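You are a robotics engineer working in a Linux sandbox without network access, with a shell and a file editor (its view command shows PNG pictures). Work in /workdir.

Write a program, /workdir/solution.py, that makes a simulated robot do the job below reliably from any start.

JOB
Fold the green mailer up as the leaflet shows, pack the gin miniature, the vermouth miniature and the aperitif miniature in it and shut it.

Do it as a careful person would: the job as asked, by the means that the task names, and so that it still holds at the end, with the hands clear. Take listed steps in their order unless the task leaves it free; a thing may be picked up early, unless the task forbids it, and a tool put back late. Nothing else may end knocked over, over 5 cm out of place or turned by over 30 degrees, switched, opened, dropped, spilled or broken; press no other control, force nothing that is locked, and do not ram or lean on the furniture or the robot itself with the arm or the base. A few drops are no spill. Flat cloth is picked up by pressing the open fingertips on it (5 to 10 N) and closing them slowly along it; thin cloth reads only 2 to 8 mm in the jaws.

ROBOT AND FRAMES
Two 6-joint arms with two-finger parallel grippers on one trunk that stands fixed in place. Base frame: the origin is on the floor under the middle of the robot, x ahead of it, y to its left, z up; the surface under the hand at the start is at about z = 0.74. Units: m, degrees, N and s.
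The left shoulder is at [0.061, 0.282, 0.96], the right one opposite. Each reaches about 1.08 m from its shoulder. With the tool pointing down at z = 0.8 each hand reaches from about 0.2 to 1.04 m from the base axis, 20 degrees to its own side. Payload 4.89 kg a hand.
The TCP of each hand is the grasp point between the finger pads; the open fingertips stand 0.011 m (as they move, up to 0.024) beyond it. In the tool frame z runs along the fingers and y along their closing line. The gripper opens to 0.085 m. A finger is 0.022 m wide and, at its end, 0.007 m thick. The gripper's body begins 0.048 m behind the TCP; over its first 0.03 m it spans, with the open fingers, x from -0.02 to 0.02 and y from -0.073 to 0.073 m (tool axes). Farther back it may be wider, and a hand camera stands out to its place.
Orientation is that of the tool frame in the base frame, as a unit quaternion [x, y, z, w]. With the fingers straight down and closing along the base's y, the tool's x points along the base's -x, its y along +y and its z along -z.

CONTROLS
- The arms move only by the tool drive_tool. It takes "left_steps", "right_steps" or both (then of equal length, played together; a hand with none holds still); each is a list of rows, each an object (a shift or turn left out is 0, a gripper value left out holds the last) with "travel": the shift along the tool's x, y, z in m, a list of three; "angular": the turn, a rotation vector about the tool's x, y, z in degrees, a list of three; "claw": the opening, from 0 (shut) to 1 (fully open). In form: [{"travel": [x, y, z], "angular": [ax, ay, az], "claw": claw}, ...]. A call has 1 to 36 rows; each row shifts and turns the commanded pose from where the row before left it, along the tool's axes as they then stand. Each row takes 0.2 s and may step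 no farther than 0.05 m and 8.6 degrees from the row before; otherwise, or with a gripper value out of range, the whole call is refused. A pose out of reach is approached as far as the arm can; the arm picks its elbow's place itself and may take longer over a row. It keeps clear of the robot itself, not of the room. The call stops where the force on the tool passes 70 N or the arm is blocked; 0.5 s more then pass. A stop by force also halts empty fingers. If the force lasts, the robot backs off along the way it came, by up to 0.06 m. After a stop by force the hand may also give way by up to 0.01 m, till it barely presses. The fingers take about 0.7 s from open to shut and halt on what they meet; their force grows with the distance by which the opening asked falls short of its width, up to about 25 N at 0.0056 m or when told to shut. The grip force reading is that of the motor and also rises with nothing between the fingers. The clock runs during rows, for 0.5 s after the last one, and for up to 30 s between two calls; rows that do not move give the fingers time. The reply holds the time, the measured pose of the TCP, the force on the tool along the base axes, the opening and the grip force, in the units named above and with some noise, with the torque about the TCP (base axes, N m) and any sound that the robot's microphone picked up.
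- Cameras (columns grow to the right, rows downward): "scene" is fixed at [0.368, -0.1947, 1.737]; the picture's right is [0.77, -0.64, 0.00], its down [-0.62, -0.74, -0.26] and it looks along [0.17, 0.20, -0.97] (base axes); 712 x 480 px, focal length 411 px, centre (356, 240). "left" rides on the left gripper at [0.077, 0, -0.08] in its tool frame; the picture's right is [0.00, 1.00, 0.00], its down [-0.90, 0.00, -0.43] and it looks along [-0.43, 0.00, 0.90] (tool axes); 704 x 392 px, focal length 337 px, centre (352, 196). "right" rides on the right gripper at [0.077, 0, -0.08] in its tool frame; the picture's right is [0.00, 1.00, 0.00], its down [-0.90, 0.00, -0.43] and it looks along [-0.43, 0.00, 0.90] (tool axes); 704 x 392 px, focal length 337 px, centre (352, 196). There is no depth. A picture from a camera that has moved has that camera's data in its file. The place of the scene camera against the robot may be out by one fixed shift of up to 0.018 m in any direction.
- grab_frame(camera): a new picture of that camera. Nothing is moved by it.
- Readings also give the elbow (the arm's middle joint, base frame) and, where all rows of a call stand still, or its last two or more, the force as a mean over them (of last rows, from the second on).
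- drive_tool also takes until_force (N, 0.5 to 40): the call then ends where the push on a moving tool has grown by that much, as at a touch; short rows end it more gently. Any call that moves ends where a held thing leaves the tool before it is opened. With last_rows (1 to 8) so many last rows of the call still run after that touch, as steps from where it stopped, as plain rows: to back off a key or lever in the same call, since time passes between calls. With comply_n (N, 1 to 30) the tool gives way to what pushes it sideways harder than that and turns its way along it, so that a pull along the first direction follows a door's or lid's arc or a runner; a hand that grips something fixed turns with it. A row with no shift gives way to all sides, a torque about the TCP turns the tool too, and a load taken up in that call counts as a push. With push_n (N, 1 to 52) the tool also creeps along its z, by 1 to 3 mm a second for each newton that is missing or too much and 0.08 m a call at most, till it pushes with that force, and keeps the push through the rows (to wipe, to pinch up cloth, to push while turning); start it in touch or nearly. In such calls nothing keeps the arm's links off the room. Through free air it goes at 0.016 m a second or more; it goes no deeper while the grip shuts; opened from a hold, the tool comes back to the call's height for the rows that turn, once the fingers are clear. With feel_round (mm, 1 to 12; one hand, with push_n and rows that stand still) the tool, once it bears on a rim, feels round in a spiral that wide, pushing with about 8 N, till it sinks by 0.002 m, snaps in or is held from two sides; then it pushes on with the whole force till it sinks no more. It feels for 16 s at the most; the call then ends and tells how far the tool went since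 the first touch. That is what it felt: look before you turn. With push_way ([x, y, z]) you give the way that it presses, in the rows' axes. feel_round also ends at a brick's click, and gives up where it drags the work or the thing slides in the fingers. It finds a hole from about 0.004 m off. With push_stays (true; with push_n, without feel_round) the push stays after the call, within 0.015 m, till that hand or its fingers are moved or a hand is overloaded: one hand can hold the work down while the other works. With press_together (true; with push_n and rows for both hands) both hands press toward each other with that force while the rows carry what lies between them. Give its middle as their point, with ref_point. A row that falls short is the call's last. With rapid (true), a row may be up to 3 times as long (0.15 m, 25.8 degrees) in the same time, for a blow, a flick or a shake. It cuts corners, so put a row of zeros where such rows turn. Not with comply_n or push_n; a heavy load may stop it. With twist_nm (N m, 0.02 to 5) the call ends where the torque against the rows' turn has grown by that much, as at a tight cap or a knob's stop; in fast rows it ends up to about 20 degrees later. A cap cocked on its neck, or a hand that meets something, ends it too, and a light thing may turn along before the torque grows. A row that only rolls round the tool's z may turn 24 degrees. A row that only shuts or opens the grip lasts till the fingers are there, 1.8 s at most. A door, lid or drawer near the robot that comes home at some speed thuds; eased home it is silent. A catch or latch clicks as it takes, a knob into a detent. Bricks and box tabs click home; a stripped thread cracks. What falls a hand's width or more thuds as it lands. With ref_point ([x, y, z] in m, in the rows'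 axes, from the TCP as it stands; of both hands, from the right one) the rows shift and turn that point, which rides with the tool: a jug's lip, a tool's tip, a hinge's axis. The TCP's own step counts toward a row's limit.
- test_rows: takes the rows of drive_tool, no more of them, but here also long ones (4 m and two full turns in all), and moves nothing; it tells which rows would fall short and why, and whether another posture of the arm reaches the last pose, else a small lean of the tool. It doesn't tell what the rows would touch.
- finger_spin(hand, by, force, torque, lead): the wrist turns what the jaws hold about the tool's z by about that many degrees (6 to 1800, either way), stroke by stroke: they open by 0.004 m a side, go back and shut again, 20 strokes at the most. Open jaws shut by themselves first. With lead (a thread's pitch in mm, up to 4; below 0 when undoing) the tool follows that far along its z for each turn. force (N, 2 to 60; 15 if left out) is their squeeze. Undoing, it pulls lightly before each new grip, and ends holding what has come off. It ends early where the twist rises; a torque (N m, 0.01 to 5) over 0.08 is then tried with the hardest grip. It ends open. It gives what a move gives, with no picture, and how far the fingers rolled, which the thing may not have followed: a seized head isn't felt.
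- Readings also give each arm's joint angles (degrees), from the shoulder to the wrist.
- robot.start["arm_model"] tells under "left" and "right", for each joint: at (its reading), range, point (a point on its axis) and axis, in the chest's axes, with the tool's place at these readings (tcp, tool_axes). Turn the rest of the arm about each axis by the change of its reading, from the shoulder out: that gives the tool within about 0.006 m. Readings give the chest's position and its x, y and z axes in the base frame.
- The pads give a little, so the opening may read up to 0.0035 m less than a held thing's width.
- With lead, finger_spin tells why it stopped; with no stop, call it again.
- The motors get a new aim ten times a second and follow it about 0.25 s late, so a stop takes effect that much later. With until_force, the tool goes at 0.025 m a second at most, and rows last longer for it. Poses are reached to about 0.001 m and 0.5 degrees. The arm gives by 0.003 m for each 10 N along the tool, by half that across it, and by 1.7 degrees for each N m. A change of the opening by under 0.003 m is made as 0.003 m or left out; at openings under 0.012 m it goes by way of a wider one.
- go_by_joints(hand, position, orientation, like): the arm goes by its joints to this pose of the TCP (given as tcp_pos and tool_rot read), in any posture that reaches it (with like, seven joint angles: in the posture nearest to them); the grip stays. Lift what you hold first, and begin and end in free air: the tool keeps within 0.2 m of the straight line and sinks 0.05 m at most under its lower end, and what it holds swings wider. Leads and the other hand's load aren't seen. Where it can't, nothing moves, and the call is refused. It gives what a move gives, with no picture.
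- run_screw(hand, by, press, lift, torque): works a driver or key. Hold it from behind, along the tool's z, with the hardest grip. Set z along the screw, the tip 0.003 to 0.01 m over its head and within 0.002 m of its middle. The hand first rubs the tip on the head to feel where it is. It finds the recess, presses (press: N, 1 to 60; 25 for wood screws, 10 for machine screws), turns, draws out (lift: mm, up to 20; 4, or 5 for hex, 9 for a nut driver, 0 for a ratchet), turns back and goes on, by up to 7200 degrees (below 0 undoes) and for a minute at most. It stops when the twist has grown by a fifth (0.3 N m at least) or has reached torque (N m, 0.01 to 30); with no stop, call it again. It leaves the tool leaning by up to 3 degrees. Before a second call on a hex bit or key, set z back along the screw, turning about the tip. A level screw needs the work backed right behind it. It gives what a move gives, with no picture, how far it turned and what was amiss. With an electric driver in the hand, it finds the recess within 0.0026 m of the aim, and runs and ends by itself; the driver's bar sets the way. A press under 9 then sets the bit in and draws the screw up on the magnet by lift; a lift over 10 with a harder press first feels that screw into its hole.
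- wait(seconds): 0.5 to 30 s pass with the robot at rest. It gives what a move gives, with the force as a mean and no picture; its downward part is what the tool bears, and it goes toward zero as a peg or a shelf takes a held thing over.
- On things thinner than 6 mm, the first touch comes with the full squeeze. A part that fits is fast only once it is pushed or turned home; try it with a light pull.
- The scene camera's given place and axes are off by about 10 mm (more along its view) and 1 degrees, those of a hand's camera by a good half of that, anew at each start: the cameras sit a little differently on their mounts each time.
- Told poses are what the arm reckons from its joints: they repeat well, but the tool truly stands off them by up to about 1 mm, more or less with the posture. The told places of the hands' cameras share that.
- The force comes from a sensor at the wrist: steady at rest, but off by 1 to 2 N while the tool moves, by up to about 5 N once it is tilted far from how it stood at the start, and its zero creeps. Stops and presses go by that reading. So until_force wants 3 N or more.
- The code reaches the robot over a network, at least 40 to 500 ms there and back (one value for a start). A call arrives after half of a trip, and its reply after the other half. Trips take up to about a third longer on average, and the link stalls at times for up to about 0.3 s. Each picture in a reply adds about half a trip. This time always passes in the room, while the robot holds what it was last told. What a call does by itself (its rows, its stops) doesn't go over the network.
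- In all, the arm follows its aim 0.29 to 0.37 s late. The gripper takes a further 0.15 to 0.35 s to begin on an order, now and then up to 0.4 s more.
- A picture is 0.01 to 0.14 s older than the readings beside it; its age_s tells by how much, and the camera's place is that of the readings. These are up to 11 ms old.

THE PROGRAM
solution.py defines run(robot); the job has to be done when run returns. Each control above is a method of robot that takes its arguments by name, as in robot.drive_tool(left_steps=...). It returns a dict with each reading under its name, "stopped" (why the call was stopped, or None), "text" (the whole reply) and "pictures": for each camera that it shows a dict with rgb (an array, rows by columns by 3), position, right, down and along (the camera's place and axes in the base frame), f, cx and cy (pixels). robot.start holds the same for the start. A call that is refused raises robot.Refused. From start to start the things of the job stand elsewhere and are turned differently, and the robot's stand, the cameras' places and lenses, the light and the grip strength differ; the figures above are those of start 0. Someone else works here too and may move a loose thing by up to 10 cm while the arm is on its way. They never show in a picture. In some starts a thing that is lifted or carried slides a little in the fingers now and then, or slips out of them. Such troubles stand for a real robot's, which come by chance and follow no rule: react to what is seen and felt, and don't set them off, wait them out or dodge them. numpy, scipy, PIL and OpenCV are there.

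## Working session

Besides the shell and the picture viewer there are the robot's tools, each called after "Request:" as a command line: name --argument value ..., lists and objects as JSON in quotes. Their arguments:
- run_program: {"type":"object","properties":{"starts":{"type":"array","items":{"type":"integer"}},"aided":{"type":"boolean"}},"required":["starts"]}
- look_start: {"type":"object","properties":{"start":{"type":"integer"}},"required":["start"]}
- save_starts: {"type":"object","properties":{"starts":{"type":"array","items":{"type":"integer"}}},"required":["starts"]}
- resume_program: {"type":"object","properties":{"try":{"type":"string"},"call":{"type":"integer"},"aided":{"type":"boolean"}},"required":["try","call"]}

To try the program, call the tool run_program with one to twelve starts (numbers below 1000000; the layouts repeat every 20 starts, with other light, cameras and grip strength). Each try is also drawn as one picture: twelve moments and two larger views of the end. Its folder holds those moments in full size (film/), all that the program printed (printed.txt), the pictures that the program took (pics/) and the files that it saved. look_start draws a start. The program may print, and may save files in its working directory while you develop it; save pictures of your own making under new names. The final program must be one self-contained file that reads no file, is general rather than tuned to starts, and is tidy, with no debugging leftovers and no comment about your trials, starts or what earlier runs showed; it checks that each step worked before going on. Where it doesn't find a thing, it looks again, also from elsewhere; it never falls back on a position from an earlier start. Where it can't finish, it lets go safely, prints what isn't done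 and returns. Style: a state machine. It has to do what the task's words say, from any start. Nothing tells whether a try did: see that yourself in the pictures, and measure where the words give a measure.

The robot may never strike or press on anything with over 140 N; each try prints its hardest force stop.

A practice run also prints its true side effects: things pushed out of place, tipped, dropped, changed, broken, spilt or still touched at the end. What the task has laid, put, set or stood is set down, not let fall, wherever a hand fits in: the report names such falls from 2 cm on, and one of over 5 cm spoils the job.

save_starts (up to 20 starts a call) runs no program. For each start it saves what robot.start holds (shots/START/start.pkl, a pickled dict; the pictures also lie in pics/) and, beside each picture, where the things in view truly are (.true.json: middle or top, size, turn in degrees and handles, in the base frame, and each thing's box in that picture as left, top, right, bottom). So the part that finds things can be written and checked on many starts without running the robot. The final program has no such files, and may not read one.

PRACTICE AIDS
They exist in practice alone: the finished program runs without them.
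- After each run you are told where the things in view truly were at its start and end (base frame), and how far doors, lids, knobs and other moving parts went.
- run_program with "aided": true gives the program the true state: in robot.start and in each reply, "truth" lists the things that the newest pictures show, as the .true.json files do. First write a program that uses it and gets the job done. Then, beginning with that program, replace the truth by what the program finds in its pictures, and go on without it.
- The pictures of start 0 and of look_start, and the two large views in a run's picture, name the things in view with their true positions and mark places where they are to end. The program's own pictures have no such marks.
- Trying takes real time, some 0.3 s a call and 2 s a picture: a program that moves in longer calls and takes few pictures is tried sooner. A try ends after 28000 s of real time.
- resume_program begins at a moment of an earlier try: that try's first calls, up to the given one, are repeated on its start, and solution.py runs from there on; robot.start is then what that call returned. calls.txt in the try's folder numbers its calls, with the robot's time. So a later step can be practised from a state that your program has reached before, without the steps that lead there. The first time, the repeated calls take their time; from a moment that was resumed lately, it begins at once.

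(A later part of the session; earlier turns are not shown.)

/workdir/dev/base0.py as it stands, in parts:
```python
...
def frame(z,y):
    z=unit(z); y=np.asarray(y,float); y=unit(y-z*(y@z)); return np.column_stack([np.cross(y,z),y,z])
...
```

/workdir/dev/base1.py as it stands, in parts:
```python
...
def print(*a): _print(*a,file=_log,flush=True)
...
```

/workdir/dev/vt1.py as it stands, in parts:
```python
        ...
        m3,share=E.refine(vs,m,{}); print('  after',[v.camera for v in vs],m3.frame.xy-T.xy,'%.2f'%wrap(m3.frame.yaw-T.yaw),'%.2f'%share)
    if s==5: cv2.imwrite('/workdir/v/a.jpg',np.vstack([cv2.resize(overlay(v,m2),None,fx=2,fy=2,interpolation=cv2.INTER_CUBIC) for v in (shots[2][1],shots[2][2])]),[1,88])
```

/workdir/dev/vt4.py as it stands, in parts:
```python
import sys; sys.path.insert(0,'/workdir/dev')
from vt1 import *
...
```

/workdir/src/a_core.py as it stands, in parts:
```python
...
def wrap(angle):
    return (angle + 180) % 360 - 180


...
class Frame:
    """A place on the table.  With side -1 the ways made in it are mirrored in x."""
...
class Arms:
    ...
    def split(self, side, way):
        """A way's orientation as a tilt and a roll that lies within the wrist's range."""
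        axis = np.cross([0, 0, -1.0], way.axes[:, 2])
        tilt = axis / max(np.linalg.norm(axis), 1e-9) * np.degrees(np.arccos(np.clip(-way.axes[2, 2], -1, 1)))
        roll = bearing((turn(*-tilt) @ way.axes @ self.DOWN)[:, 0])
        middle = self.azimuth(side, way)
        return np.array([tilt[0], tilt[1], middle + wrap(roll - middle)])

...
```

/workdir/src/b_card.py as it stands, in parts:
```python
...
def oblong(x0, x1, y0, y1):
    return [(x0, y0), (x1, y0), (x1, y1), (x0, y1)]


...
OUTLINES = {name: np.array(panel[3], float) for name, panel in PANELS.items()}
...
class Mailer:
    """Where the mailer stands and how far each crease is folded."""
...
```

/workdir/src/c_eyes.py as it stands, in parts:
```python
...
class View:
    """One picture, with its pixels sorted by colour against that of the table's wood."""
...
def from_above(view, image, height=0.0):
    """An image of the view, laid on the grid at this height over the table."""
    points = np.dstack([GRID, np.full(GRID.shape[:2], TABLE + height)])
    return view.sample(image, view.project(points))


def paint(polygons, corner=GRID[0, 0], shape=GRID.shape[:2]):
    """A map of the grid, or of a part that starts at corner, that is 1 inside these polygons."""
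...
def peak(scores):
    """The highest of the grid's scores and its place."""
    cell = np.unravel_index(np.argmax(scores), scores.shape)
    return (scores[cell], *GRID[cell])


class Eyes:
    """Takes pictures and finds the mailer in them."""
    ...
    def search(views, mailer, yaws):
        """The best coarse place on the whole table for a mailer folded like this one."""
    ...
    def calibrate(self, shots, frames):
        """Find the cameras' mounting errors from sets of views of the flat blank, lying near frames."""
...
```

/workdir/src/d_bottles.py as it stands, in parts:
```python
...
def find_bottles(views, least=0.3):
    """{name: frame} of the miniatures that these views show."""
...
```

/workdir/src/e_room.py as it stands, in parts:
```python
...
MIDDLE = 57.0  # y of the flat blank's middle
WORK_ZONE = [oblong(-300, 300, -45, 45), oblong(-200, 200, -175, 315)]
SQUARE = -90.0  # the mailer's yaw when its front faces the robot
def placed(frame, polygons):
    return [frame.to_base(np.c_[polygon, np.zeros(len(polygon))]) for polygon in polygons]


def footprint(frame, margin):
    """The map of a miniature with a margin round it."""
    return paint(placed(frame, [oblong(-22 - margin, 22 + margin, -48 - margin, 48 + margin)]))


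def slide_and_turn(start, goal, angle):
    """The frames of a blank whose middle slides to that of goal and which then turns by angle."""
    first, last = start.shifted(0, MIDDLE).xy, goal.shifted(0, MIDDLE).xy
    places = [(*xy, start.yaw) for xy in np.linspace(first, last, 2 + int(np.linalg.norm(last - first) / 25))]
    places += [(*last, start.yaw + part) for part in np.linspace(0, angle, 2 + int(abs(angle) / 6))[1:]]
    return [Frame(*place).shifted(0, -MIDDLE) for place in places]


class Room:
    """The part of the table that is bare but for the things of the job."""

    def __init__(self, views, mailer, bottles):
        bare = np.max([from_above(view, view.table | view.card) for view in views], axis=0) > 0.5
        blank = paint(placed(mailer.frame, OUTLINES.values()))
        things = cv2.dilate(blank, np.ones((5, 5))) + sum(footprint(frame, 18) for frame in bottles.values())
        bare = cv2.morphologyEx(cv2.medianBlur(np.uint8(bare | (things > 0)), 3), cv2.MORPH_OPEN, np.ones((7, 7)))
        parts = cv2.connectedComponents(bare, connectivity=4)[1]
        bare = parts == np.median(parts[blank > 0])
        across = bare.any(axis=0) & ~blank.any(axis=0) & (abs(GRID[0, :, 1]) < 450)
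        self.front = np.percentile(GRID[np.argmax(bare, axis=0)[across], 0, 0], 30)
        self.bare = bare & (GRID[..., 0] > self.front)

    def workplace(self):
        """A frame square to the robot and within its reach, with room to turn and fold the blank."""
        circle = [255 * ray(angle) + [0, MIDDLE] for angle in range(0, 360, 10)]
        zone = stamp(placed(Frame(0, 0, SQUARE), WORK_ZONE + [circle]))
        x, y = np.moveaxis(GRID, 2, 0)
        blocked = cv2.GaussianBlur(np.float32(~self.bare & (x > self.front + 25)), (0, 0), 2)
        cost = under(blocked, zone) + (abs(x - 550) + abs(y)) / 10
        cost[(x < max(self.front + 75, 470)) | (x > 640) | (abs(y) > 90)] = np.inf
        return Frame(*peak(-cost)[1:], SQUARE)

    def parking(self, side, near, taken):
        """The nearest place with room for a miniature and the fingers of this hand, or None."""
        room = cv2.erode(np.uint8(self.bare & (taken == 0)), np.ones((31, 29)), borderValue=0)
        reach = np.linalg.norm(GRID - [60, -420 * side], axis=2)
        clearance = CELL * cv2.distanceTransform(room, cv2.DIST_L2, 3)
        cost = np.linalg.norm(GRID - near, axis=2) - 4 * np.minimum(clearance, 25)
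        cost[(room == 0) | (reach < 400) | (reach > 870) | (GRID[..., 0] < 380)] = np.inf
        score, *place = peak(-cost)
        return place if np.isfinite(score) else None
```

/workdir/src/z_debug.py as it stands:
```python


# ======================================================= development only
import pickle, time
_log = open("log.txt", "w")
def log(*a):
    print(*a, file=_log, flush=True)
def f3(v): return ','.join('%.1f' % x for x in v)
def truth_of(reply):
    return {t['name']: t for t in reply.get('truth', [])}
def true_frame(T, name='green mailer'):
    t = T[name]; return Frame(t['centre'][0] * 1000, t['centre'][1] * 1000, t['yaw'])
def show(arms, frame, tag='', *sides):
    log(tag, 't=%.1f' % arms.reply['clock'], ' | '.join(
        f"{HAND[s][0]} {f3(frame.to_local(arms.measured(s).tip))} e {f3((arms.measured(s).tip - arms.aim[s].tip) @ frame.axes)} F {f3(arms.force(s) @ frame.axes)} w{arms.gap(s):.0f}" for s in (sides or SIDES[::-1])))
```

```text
truly, at the start (base frame, m): green mailer middle [0.745, -0.091, 0.742], turned 83.0 degrees; gin miniature middle [0.658, 0.134, 0.75], turned -125.0 degrees; green mailer inside top [0.741, -0.091, 0.743], turned 83.0 degrees; vermouth miniature middle [0.874, 0.262, 0.75], turned 71.0 degrees; aperitif miniature middle [0.556, -0.328, 0.75], turned 170.0 degrees; green mailer right inner wall middle [0.769, 0.104, 0.742], turned to -0.0 degrees (shut 90.0, open 0.0); green mailer right back ear middle [0.669, 0.035, 0.742], turned to -0.0 degrees (shut 90.0, open 0.0); green mailer right wall top middle [0.765, 0.069, 0.742], turned to -0.0 degrees (shut 90.0, open 0.0); green mailer right lid wing middle [0.577, 0.036, 0.742], turned to -0.0 degrees (shut 90.0, open 0.0); green mailer right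 outer wall middle [0.76, 0.034, 0.742], turned to 0.0 degrees (shut 90.0, open 0.0); green mailer left lid wing middle [0.551, -0.174, 0.742], turned to -0.0 degrees (shut 90.0, open 0.0); green mailer left back ear middle [0.641, -0.196, 0.742], turned to -0.0 degrees (shut 90.0, open 0.0); green mailer right front ear middle [0.848, 0.013, 0.742], turned to -0.0 degrees (shut 90.0, open 0.0); green mailer back wall middle [0.654, -0.08, 0.742], turned to 0.0 degrees (shut 90.0, open 0.0); green mailer left inner wall middle [0.72, -0.287, 0.742], turned to -0.0 degrees (shut 90.0, open 0.0); copper tray middle [0.645, 0.445, 0.751], turned -90.0 degrees
truly, at the end (base frame, m): green mailer middle [0.745, -0.091, 0.742], turned 83.0 degrees; gin miniature middle [0.658, 0.134, 0.75], turned -125.0 degrees; green mailer inside top [0.741, -0.091, 0.743], turned 83.0 degrees; vermouth miniature middle [0.874, 0.262, 0.75], turned 71.0 degrees; aperitif miniature middle [0.556, -0.328, 0.75], turned 170.0 degrees; green mailer left inner wall middle [0.72, -0.287, 0.742], turned to -0.0 degrees (shut 90.0, open 0.0); green mailer left wall top middle [0.725, -0.252, 0.742], turned to -0.0 degrees (shut 90.0, open 0.0); green mailer left outer wall middle [0.729, -0.217, 0.742], turned to 0.0 degrees (shut 90.0, open 0.0); green mailer right back ear middle [0.669, 0.035, 0.742], turned to -0.0 degrees (shut 90.0, open 0.0); green mailer right inner wall middle [0.769, 0.104, 0.742], turned to -0.0 degrees (shut 90.0, open 0.0); green mailer right wall top middle [0.765, 0.069, 0.742], turned to -0.0 degrees (shut 90.0, open 0.0); green mailer left back ear middle [0.641, -0.196, 0.742], turned to -0.0 degrees (shut 90.0, open 0.0); green mailer right outer wall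 middle [0.76, 0.034, 0.742], turned to 0.0 degrees (shut 90.0, open 0.0); green mailer right lid wing middle [0.577, 0.036, 0.742], turned to -0.0 degrees (shut 90.0, open 0.0); green mailer left front ear middle [0.82, -0.218, 0.742], turned to -0.0 degrees (shut 90.0, open 0.0); green mailer left lid wing middle [0.551, -0.174, 0.742], turned to -0.0 degrees (shut 90.0, open 0.0)
truly, parts that move: green mailer right inner wall turns from 90 (shut) to 0 (open) degrees: -0 at the start, -0 to -0 on the way, -0 at the end; green mailer right back ear turns from 90 (shut) to 0 (open) degrees: -0 at the start, -0 to -0 on the way, -0 at the end; green mailer right wall top turns from 90 (shut) to 0 (open) degrees: -0 at the start, -0 to -0 on the way, -0 at the end; green mailer right lid wing turns from 90 (shut) to 0 (open) degrees: -0 at the start, -0 to -0 on the way, -0 at the end; green mailer right outer wall turns from 90 (shut) to 0 (open) degrees: 0 at the start, 0 to 0 on the way, 0 at the end; green mailer left lid wing turns from 90 (shut) to 0 (open) degrees: -0 at the start, -0 to -0 on the way, -0 at the end; green mailer left back ear turns from 90 (shut) to 0 (open) degrees: -0 at the start, -0 to -0 on the way, -0 at the end; green mailer right front ear turns from 90 (shut) to 0 (open) degrees: -0 at the start, -0 to -0 on the way, -0 at the end

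start 15: the program ran to its end; ended at 15 s after 13 calls; force stops 0; side effects: none; picture: runs/041_start15/film.png
truly, at the start (base frame, m): green mailer middle [0.725, -0.017, 0.742], turned -156.0 degrees; gin miniature middle [0.521, 0.192, 0.75], turned 178.0 degrees; green mailer inside top [0.726, -0.02, 0.743], turned -156.0 degrees; vermouth miniature middle [0.711, 0.308, 0.75], turned 38.0 degrees; aperitif miniature middle [0.585, -0.199, 0.75], turned 53.0 degrees; green mailer right inner wall middle [0.544, -0.096, 0.742], turned to 0.1 degrees (shut 90.0, open 0.0); green mailer right wall top middle [0.576, -0.082, 0.742], turned to 0.1 degrees (shut 90.0, open 0.0); green mailer right outer wall middle [0.609, -0.067, 0.742], turned to 0.2 degrees (shut 90.0, open 0.0); green mailer right back ear middle [0.654, -0.146, 0.742], turned to -0.0 degrees (shut 90.0, open 0.0); green mailer right front ear middle [0.582, 0.019, 0.742], turned to -0.0 degrees (shut 90.0, open 0.0); green mailer right lid wing middle [0.7, -0.226, 0.742], turned to 0.0 degrees (shut 90.0, open 0.0); green mailer back wall middle [0.761, -0.101, 0.742], turned to -0.0 degrees (shut 90.0, open 0.0); green mailer front wall middle [0.688, 0.067, 0.742], turned to 0.0 degrees (shut 90.0, open 0.0); green mailer lid middle [0.797, -0.183, 0.742], turned to 0.0 degrees (shut 90.0, open 0.0); copper tray middle [0.695, 0.545, 0.751], turned -90.0 degrees; green mailer tuck flap middle [0.832, -0.262, 0.742], turned to 0.0 degrees (shut 90.0, open 0.0)
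truly, at the end (base frame, m): green mailer middle [0.725, -0.017, 0.742], turned -156.0 degrees; gin miniature middle [0.521, 0.192, 0.75], turned 178.0 degrees; green mailer inside top [0.726, -0.02, 0.743], turned -156.0 degrees; vermouth miniature middle [0.711, 0.308, 0.75], turned 38.0 degrees; aperitif miniature middle [0.585, -0.199, 0.75], turned 53.0 degrees; green mailer left front ear middle [0.795, 0.112, 0.742], turned to 0.0 degrees (shut 90.0, open 0.0); green mailer right lid wing middle [0.7, -0.226, 0.742], turned to 0.0 degrees (shut 90.0, open 0.0); green mailer tuck flap middle [0.832, -0.262, 0.742], turned to 0.0 degrees (shut 90.0, open 0.0); green mailer front wall middle [0.688, 0.067, 0.742], turned to 0.0 degrees (shut 90.0, open 0.0); green mailer lid middle [0.797, -0.183, 0.742], turned to 0.0 degrees (shut 90.0, open 0.0); green mailer left outer wall middle [0.84, 0.034, 0.742], turned to 0.1 degrees (shut 90.0, open 0.0); green mailer left wall top middle [0.873, 0.048, 0.742], turned to -0.1 degrees (shut 90.0, open 0.0); green mailer right back ear middle [0.654, -0.146, 0.742], turned to -0.0 degrees (shut 90.0, open 0.0); green mailer back wall middle [0.761, -0.101, 0.742], turned to -0.0 degrees (shut 90.0, open 0.0); green mailer left inner wall middle [0.905, 0.062, 0.742], turned to -0.1 degrees (shut 90.0, open 0.0); green mailer left lid wing middle [0.895, -0.141, 0.742], turned to -0.0 degrees (shut 90.0, open 0.0)
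truly, parts that move: green mailer right inner wall turns from 90 (shut) to 0 (open) degrees: 0.1 at the start, 0.1 to 0.1 on the way, 0.1 at the end; green mailer right wall top turns from 90 (shut) to 0 (open) degrees: 0.1 at the start, 0.1 to 0.1 on the way, 0.1 at the end; green mailer right outer wall turns from 90 (shut) to 0 (open) degrees: 0.2 at the start, 0.2 to 0.2 on the way, 0.2 at the end; green mailer right back ear turns from 90 (shut) to 0 (open) degrees: -0 at the start, -0 to -0 on the way, -0 at the end; green mailer right front ear turns from 90 (shut) to 0 (open) degrees: -0 at the start, -0 to -0 on the way, -0 at the end; green mailer right lid wing turns from 90 (shut) to 0 (open) degrees: 0 at the start, 0 to 0 on the way, 0 at the end; green mailer back wall turns from 90 (shut) to 0 (open) degrees: -0 at the start, -0 to -0 on the way, -0 at the end; green mailer front wall turns from 90 (shut) to 0 (open) degrees: 0 at the start, 0 to 0 on the way, 0 at the end

start 16: the program ran to its end; ended at 13 s after 13 calls; force stops 0; side effects: none; picture: runs/041_start16/film.png
truly, at the start (base frame, m): green mailer middle [0.505, 0.068, 0.742], turned -112.0 degrees; gin miniature middle [0.45, 0.285, 0.751], turned -3.0 degrees; green mailer inside top [0.508, 0.066, 0.743], turned -112.0 degrees; vermouth miniature middle [0.657, 0.264, 0.752], turned 49.0 degrees; aperitif miniature middle [0.463, -0.349, 0.75], turned 128.0 degrees; copper tray middle [0.545, 0.495, 0.751], turned -90.0 degrees; green mailer right back ear middle [0.544, -0.074, 0.741], turned to 0.0 degrees (shut 90.0, open 0.0); green mailer right inner wall middle [0.429, -0.114, 0.742], turned to -0.0 degrees (shut 90.0, open 0.0); green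 mailer right lid wing middle [0.632, -0.1, 0.741], turned to 0.0 degrees (shut 90.0, open 0.0); green mailer right wall top middle [0.443, -0.082, 0.742], turned to -0.0 degrees (shut 90.0, open 0.0); green mailer right outer wall middle [0.457, -0.049, 0.742], turned to -0.0 degrees (shut 90.0, open 0.0); green mailer left inner wall middle [0.58, 0.25, 0.742], turned to -0.0 degrees (shut 90.0, open 0.0); green mailer left wall top middle [0.567, 0.217, 0.742], turned to -0.0 degrees (shut 90.0, open 0.0); green mailer back wall middle [0.589, 0.033, 0.741], turned to 0.0 degrees (shut 90.0, open 0.0); green mailer lid middle [0.672, -0.002, 0.741], turned to 0.0 degrees (shut 90.0, open 0.0); green mailer left outer wall middle [0.553, 0.184, 0.742], turned to 0.0 degrees (shut 90.0, open 0.0)
truly, at the end (base frame, m): green mailer middle [0.505, 0.068, 0.742], turned -112.0 degrees; gin miniature middle [0.45, 0.285, 0.751], turned -3.0 degrees; green mailer inside top [0.508, 0.066, 0.743], turned -112.0 degrees; vermouth miniature middle [0.657, 0.264, 0.752], turned 49.0 degrees; aperitif miniature middle [0.463, -0.349, 0.75], turned 128.0 degrees; green mailer left inner wall middle [0.58, 0.25, 0.742], turned to -0.0 degrees (shut 90.0, open 0.0); green mailer left wall top middle [0.567, 0.217, 0.742], turned to -0.0 degrees (shut 90.0, open 0.0); green mailer left outer wall middle [0.553, 0.184, 0.742], turned to 0.0 degrees (shut 90.0, open 0.0); green mailer right back ear middle [0.544, -0.074, 0.741], turned to 0.0 degrees (shut 90.0, open 0.0); green mailer right lid wing middle [0.632, -0.1, 0.741], turned to 0.0 degrees (shut 90.0, open 0.0); green mailer left front ear middle [0.466, 0.21, 0.741], turned to -0.0 degrees (shut 90.0, open 0.0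); green mailer left back ear middle [0.633, 0.141, 0.741], turned to 0.0 degrees (shut 90.0, open 0.0); green mailer right wall top middle [0.443, -0.082, 0.742], turned to -0.0 degrees (shut 90.0, open 0.0); green mailer right inner wall middle [0.429, -0.114, 0.742], turned to -0.0 degrees (shut 90.0, open 0.0); green mailer right outer wall middle [0.457, -0.049, 0.742], turned to -0.0 degrees (shut 90.0, open 0.0); green mailer back wall middle [0.589, 0.033, 0.741], turned to 0.0 degrees (shut 90.0, open 0.0)
truly, parts that move: green mailer right back ear turns from 90 (shut) to 0 (open) degrees: 0 at the start, 0 to 0 on the way, 0 at the end; green mailer right inner wall turns from 90 (shut) to 0 (open) degrees: -0 at the start, -0 to -0 on the way, -0 at the end; green mailer right lid wing turns from 90 (shut) to 0 (open) degrees: 0 at the start, 0 to 0 on the way, 0 at the end; green mailer right wall top turns from 90 (shut) to 0 (open) degrees: -0 at the start, -0 to -0 on the way, -0 at the end; green mailer right outer wall turns from 90 (shut) to 0 (open) degrees: -0 at the start, -0 to -0 on the way, -0 at the end; green mailer left inner wall turns from 90 (shut) to 0 (open) degrees: -0 at the start, -0 to -0 on the way, -0 at the end; green mailer left wall top turns from 90 (shut) to 0 (open) degrees: -0 at the start, -0 to -0 on the way, -0 at the end; green mailer back wall turns from 90 (shut) to 0 (open) degrees: 0 at the start, 0 to 0 on the way, 0 at the end

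start 19: the program ran to its end; ended at 13 s after 13 calls; force stops 0; side effects: none; picture: runs/041_start19/film.png
truly, at the start (base frame, m): green mailer middle [0.513, 0.14, 0.742], turned -64.0 degrees; gin miniature middle [0.525, 0.401, 0.75], turned -73.0 degrees; green mailer inside top [0.516, 0.142, 0.743], turned -64.0 degrees; vermouth miniature middle [0.66, 0.349, 0.753], turned 33.0 degrees; aperitif miniature middle [0.433, -0.21, 0.75], turned -48.0 degrees; green mailer right inner wall middle [0.598, -0.038, 0.742], turned to -0.0 degrees (shut 90.0, open 0.0); green mailer right wall top middle [0.583, -0.006, 0.742], turned to -0.0 degrees (shut 90.0, open 0.0); green mailer left back ear middle [0.544, 0.284, 0.742], turned to 0.0 degrees (shut 90.0, open 0.0); green mailer right outer wall middle [0.567, 0.026, 0.742], turned to -0.0 degrees (shut 90.0, open 0.0); green mailer left inner wall middle [0.428, 0.318, 0.742], turned to -0.0 degrees (shut 90.0, open 0.0); green mailer left wall top middle [0.443, 0.286, 0.742], turned to -0.0 degrees (shut 90.0, open 0.0); green mailer left outer wall middle [0.458, 0.254, 0.742], turned to 0.0 degrees (shut 90.0, open 0.0); green mailer right back ear middle [0.644, 0.074, 0.742], turned to -0.0 degrees (shut 90.0, open 0.0); green mailer left lid wing middle [0.631, 0.314, 0.741], turned to -0.0 degrees (shut 90.0, open 0.0); green mailer right front ear middle [0.481, -0.004, 0.742], turned to -0.0 degrees (shut 90.0, open 0.0); green mailer right lid wing middle [0.723, 0.123, 0.741], turned to 0.0 degrees (shut 90.0, open 0.0)
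truly, at the end (base frame, m): green mailer middle [0.513, 0.14, 0.742], turned -64.0 degrees; gin miniature middle [0.525, 0.401, 0.75], turned -73.0 degrees; green mailer inside top [0.516, 0.142, 0.743], turned -64.0 degrees; vermouth miniature middle [0.66, 0.349, 0.753], turned 33.0 degrees; aperitif miniature middle [0.433, -0.21, 0.75], turned -48.0 degrees; green mailer right wall top middle [0.583, -0.006, 0.742], turned to -0.0 degrees (shut 90.0, open 0.0); green mailer right inner wall middle [0.598, -0.038, 0.742], turned to -0.0 degrees (shut 90.0, open 0.0); green mailer right outer wall middle [0.567, 0.026, 0.742], turned to -0.0 degrees (shut 90.0, open 0.0); green mailer left back ear middle [0.544, 0.284, 0.742], turned to 0.0 degrees (shut 90.0, open 0.0); green mailer left lid wing middle [0.631, 0.314, 0.741], turned to -0.0 degrees (shut 90.0, open 0.0); green mailer right front ear middle [0.481, -0.004, 0.742], turned to -0.0 degrees (shut 90.0, open 0.0); green mailer right back ear middle [0.644, 0.074, 0.742], turned to -0.0 degrees (shut 90.0, open 0.0); green mailer left wall top middle [0.443, 0.286, 0.742], turned to -0.0 degrees (shut 90.0, open 0.0); green mailer left inner wall middle [0.428, 0.318, 0.742], turned to -0.0 degrees (shut 90.0, open 0.0); green mailer left outer wall middle [0.458, 0.254, 0.742], turned to 0.0 degrees (shut 90.0, open 0.0); green mailer lid middle [0.676, 0.218, 0.741], turned to -0.0 degrees (shut 90.0, open 0.0)
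truly, parts that move: green mailer right inner wall turns from 90 (shut) to 0 (open) degrees: -0 at the start, -0 to -0 on the way, -0 at the end; green mailer right wall top turns from 90 (shut) to 0 (open) degrees: -0 at the start, -0 to -0 on the way, -0 at the end; green mailer left back ear turns from 90 (shut) to 0 (open) degrees: 0 at the start, 0 to 0 on the way, 0 at the end; green mailer right outer wall turns from 90 (shut) to 0 (open) degrees: -0 at the start, -0 to -0 on the way, -0 at the end; green mailer left inner wall turns from 90 (shut) to 0 (open) degrees: -0 at the start, -0 to -0 on the way, -0 at the end; green mailer left wall top turns from 90 (shut) to 0 (open) degrees: -0 at the start, -0 to -0 on the way, -0 at the end; green mailer left outer wall turns from 90 (shut) to 0 (open) degrees: 0 at the start, 0 to 0 on the way, 0 at the end; green mailer right back ear turns from 90 (shut) to 0 (open) degrees: -0 at the start, -0 to -0 on the way, -0 at the end
```

```bash
cd /workdir && cat > dev/vt6.py <<'E'
import sys; sys.path.insert(0,'/workdir/dev')
from vt1 import *
import glob
ims=[]
for f in sorted(glob.glob('/workdir/runs/0[34][19]_start*/sets.pkl')):
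    s=int(f.split('start')[1].split('/')[0]); S=pickle.load(open(f,'rb'))[:3]; E=Eyes(None); t=time.time()
    shots=[[View(c,p,E.wood) for c,p in x['pics'].items()] for x in S]; T={}
    for x in S: T.update(x['truth'])
    m=E.search(shots[0][:1],Mailer(Frame(600,0,0)),range(-180,180,4)); m,share=E.calibrate(shots,[m.frame]*3)
    B=find_bottles([v for vs in shots for v in vs]); R=Room([vs[0] for vs in shots],m,B); G=R.workplace(); P=true_frame(T)
    print(s,'err',m.frame.xy-P.xy,'%.2f share %.2f'%(wrap(m.frame.yaw-P.yaw),share),' '.join('%s %s %.0f'%(n[0],f3(b.xy-true_frame(T,n+' miniature').xy),wrap(b.yaw-true_frame(T,n+' miniature').yaw)) for n,b in B.items()),'front',R.front,'goal',G.xy,'%.1fs'%(time.time()-t))
    im=np.dstack([from_above(shots[0][0],shots[0][0].rgb[...,k]) for k in (2,1,0)]); im[~R.bare]*=0.45; im[~R.bare,0]+=50
    sweep=paint([p for fr in slide_and_turn(m.frame,G,wrap(G.yaw-m.frame.yaw)) for p in placed(fr,OUTLINES.values())]); keep=cv2.dilate(sweep,np.ones((7,7)))|paint(placed(G,WORK_ZONE))
    im[cv2.morphologyEx(keep,cv2.MORPH_GRADIENT,np.ones((2,2)))>0]=(0,255,255)
    for n,b in list(B.items()):
        if (footprint(b,5)&keep).any():
            side=1 if b.xy[1]<m.frame.xy[1] else -1
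            p=R.parking(side,b.xy,keep+sum(footprint(o,5) for k,o in B.items() if k!=n))
            if p is None: print('   no parking',n); continue
            B[n]=Frame(*p,90); im[footprint(B[n],0)>0]={'gin':(255,0,0),'vermouth':(0,60,120),'aperitif':(0,0,255)}[n]
    im=np.clip(im[::-1,::-1][20:245],0,255).astype(np.uint8).copy(); cv2.putText(im,str(s),(4,20),0,.7,(0,255,255),2); ims.append(im)
while len(ims)%4: ims.append(0*ims[0])
cv2.imwrite('/workdir/v/a.jpg',np.vstack([np.hstack(ims[k:k+4]) for k in range(0,len(ims),4)]))
E
python dev/vt6.py
```

```text
0 err [ 0.58 -1.26] 0.15 share 1.00 g 0.3,-1.3 -0 a -0.5,-1.5 -1 v -1.1,1.5 0 front 440.0 goal [548.   0.] 3.1s
14 err [1.4  1.15] -0.25 share 1.00 a 3.0,2.0 0 g 0.5,-1.5 0 v 1.4,-2.7 0 front 444.0 goal [548.   0.] 3.1s
5 err [-0.11 -1.45] 0.10 share 1.00 g 0.0,2.0 1 a 2.0,-1.0 0 v -2.7,0.9 1 front 396.0 goal [548.   0.] 3.2s
1 err [-1.25 -0.75] -0.40 share 1.00 g -2.0,-1.4 -0 v -3.0,-0.5 -1 a -2.5,0.0 -0 front 296.0 goal [472.  88.] 3.1s
10 err [-0.55  0.76] -0.33 share 1.00 g 4.5,2.0 -0 a 1.2,1.3 1 v -0.5,-0.5 -0 front 392.0 goal [552.  88.] 3.2s
11 err [0.49 0.15] 0.09 share 1.00 a 0.5,2.0 1 g -1.5,1.5 1 v -4.9,-0.8 -1 front 396.0 goal [548.   0.] 3.2s
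12 err [-1.35  0.46] -0.07 share 0.98 g -0.3,-0.7 -1 a 1.5,-1.0 2 v 3.4,0.9 -0 front 344.0 goal [508.   0.] 3.3s
13 err [-0.43 -0.74] -0.28 share 1.00 g 2.2,-1.4 -0 a -1.0,0.0 -0 v 0.0,0.0 0 front 448.0 goal [548.   0.] 3.2s
15 err [-2.32  0.16] -0.44 share 1.00 a -2.0,0.5 2 g 0.0,-1.0 1 v -2.5,1.0 0 front 492.0 goal [568.   0.] 3.2s
   no parking aperitif
16 err [-1.55 -1.28] -0.62 share 1.00 g -2.1,-0.6 -1 a -3.0,-1.0 0 v -0.3,1.4 -1 front 344.0 goal [488.   0.] 3.1s
19 err [-1.52  0.2 ] -0.50 share 0.99 g 3.5,-0.5 0 a 0.5,1.3 -2 v 0.5,1.5 -1 front 344.0 goal [492.  28.] 3.1s
2 err [-0.7  -0.09] -0.02 share 1.00 g 0.5,1.0 -1 a 0.5,1.5 -1 v -3.4,1.6 -0 front 288.0 goal [472.   0.] 3.2s
3 err [-1.96  2.03] -0.06 share 1.00 a -1.0,1.5 1 g 2.5,1.5 -0 v -0.5,3.5 0 front 392.0 goal [536.   0.] 3.3s
4 err [ 1.05 -1.02] -0.02 share 1.00 g -1.0,-2.0 0 a 0.4,-0.5 0 v 0.5,1.0 1 front 344.0 goal [472.   0.] 3.2s
6 err [-1.24  0.83] 0.20 share 0.98 g 1.0,0.5 0 a -0.3,-0.5 0 v -1.5,-2.5 -1 front 241.2 goal [472.  88.] 3.1s
```

View /workdir/v/a.jpg

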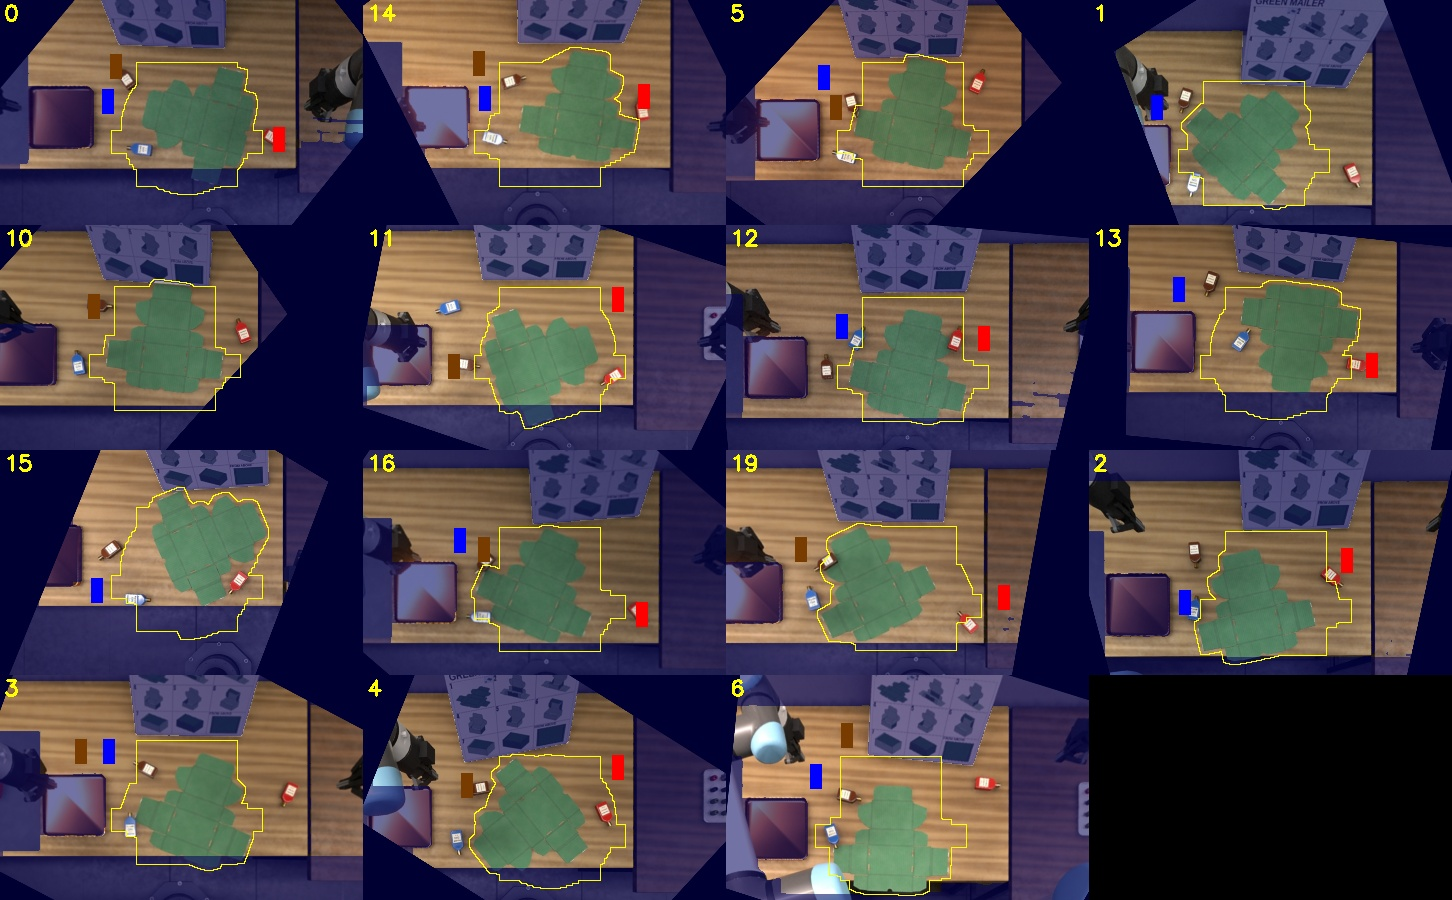

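```bash
cd /workdir && python - <<'E'
import json,glob,pickle
import numpy as np
T={}
for s in range(20):
    t={}
    for f in glob.glob(f'shots/{s}/pics/*.true.json'): t.update({x['name']:x for x in json.load(open(f))['things']})
    for f in glob.glob(f'runs/0[34][19]_start{s}/sets.pkl'):
        for x in pickle.load(open(f,'rb')): t.update(x['truth'])
    l=t.get('mailer leaflet'); c=t.get('copper tray')
    print(s,(l['centre'],l['size'],l['yaw'],l['tilt'],l['foot_top_z']) if l else None,c['centre'][:2] if c else None,[n for n in t if 'mailer' not in n and 'mini' not in n and 'tray' not in n])
E
```

```text
0 ([1.026, 0.059, 0.873], [0.42, 0.193, 0.265], -92.0, 0, [0.74, 1.005]) [0.645, 0.495] []
1 None [0.495, 0.545] []
2 ([0.894, -0.077, 0.873], [0.42, 0.193, 0.265], -89.0, 0, [0.74, 1.005]) [0.495, 0.545] []
3 None [0.595, 0.445] []
4 None [0.545, 0.595] []
5 None [0.595, 0.495] []
6 None [0.495, 0.545] []
7 None None []
8 None None []
9 None None []
10 None [0.595, 0.645] ['garnish platter']
11 None [0.595, 0.595] []
12 None [0.545, 0.545] []
13 None [0.645, 0.445] []
14 None [0.645, 0.445] []
15 None [0.695, 0.545] []
16 None [0.545, 0.495] []
17 None [0.595, 0.495] []
18 None None []
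19 None [0.545, 0.645] []
```

```bash
cd /workdir && python - <<'E'
import pickle,cv2,numpy as np
ims=[]
for s,k,c in ((1,0,'right'),(1,1,'right'),(6,0,'left'),(4,0,'right')):
    S=pickle.load(open(f'runs/041_start{s}/sets.pkl','rb')); ims.append(S[k]['pics'][c]['rgb'][:,:,::-1])
cv2.imwrite('v/a.jpg',np.vstack([np.hstack(ims[:2]),np.hstack(ims[2:])]))
E
```

```text
(no output)
```

View /workdir/v/a.jpg

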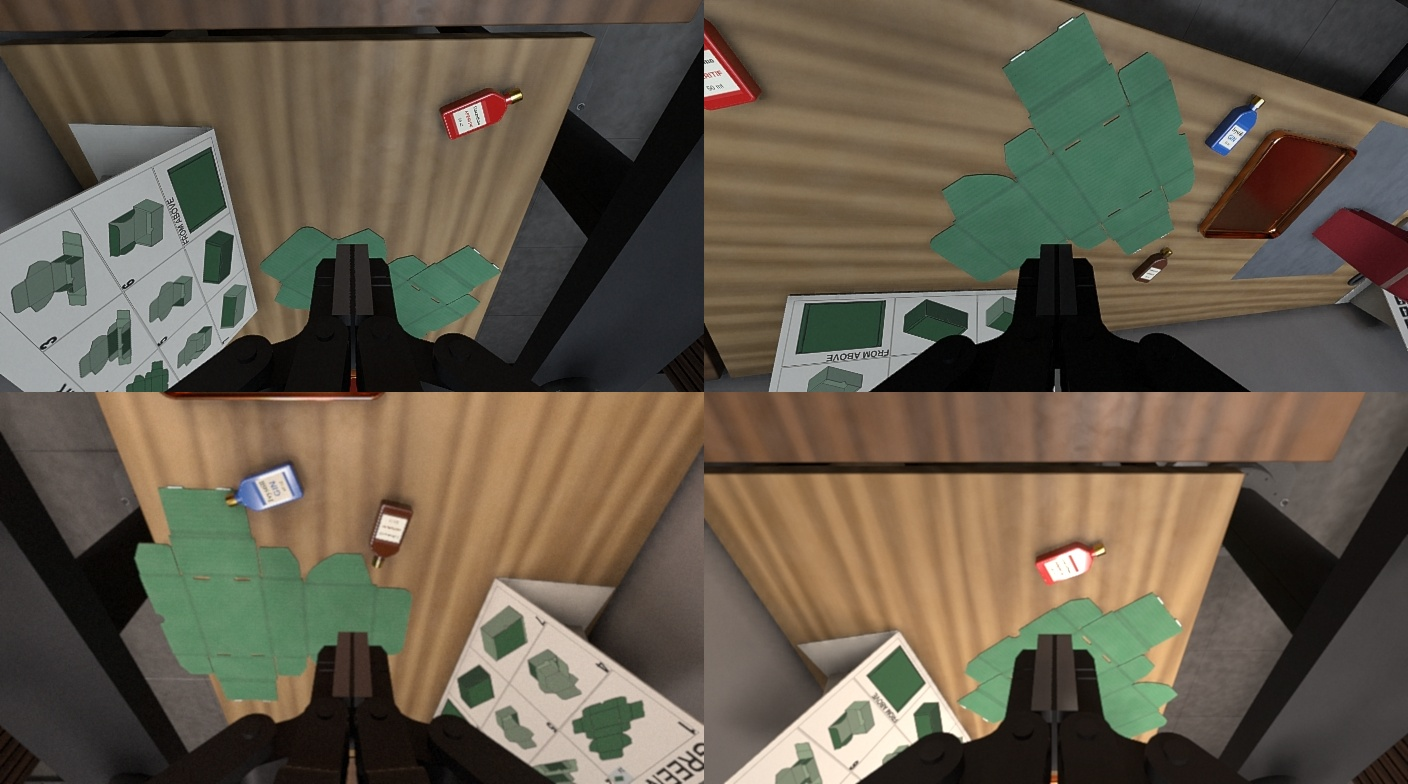

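```bash
cd /workdir && python - <<'E'
s=open('src/e_room.py').read()
old=s[s.index("    def __init__(self, views, mailer, bottles):"):s.index("        blank = paint(")]
new='''    def __init__(self, views, mailer, bottles):
        overseen = from_above(views[0], np.ones(views[0].table.shape)) > 0.99
        bare = np.zeros(GRID.shape[:2], bool)
        for view in views:
            lit = view.table & (view.rgb[..., 1] > 0.45 * view.wood_light)
            bare |= (from_above(view, lit | view.card) > 0.5) & (overseen == (view.camera == "scene"))
'''
s=s.replace(old,new)
old=s[s.index("    def parking("):]
new='''    def parking(self, side, near, keep_out, others):
        """The nearest place with room for a miniature and the fingers of this hand, or None."""
        clear = np.uint8(self.bare & (sum(footprint(frame, 5) for frame in others) == 0))
        room = cv2.erode(clear, np.ones((31, 29)), borderValue=0) & cv2.erode(np.uint8(keep_out == 0), np.ones((29, 17)))
        reach = np.linalg.norm(GRID - [60, -420 * side], axis=2)
        clearance = CELL * cv2.distanceTransform(room, cv2.DIST_L2, 3)
        cost = np.linalg.norm(GRID - near, axis=2) - 5 * np.minimum(clearance, 25)
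        cost[(room == 0) | (reach < 400) | (reach > 870) | (GRID[..., 0] < 380)] = np.inf
        score, *place = peak(-cost)
        return place if np.isfinite(score) else None
'''
s=s.replace(old,new).replace("self.front + 75, 470","self.front + 75, 440").replace("(abs(x - 550) + abs(y)) / 10","abs(x - 550) / 10 + abs(y) / 4")
s=s.replace("WORK_ZONE = [oblong(-300, 300, -45, 45), oblong(-200, 200, -175, 315)]","WORK_ZONE = [oblong(-300, 300, -45, 45), oblong(-200, 200, -175, 285), oblong(-150, 150, 285, 310)]")
open('src/e_room.py','w').write(s)
s=open('dev/vt6.py').read()
s=s.replace("Room([vs[0] for vs in shots],m,B)","Room([v for vs in shots for v in vs],m,B)").replace("keep+sum(footprint(o,5) for k,o in B.items() if k!=n))","keep,[o for k,o in B.items() if k!=n])")
s=s.replace("""    print(s,'err',m.frame.xy-P.xy,'%.2f share %.2f'%(wrap(m.frame.yaw-P.yaw),share),' '.join('%s %s %.0f'%(n[0],f3(b.xy-true_frame(T,n+' miniature').xy),wrap(b.yaw-true_frame(T,n+' miniature').yaw)) for n,b in B.items()),'front',R.front,'goal',G.xy,'%.1fs'%(time.time()-t))""","""    print(s,'front',R.front,'goal',G.xy,'foot',GRID[...,0][~R.bare&(GRID[...,0]>650)&(abs(GRID[...,1]-G.xy[1])<80)].min()-G.xy[0],end=' | ')""")
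open('dev/vt6.py','w').write(s)
E
python dev/vt6.py
```

```text
0 front 444.0 goal [552.   0.] foot 376.0 | 14 front 444.0 goal [548.   0.] foot 400.0 | 5 front 396.0 goal [548.   0.] foot 344.0 | 1 front 296.0 goal [440.   0.] foot 336.0 | 10 front 396.0 goal [540.  32.] foot 336.0 | 11 front 396.0 goal [548.   0.] foot 352.0 | 12 front 344.0 goal [516.   0.] foot 336.0 | 13 front 448.0 goal [548.   0.] foot 360.0 | 15 front 484.0 goal [560.   0.] foot 396.0 | 16 front 344.0 goal [492.   0.] foot 332.0 | 19 front 344.0 goal [496.  32.] foot 336.0 | 2 front 296.0 goal [464.   0.] foot 336.0 | 3 front 392.0 goal [540.   0.] foot 336.0 | 4 front 344.0 goal [480.   0.] foot 340.0 | 6 front 296.0 goal [440.   0.] foot 336.0 | 
```

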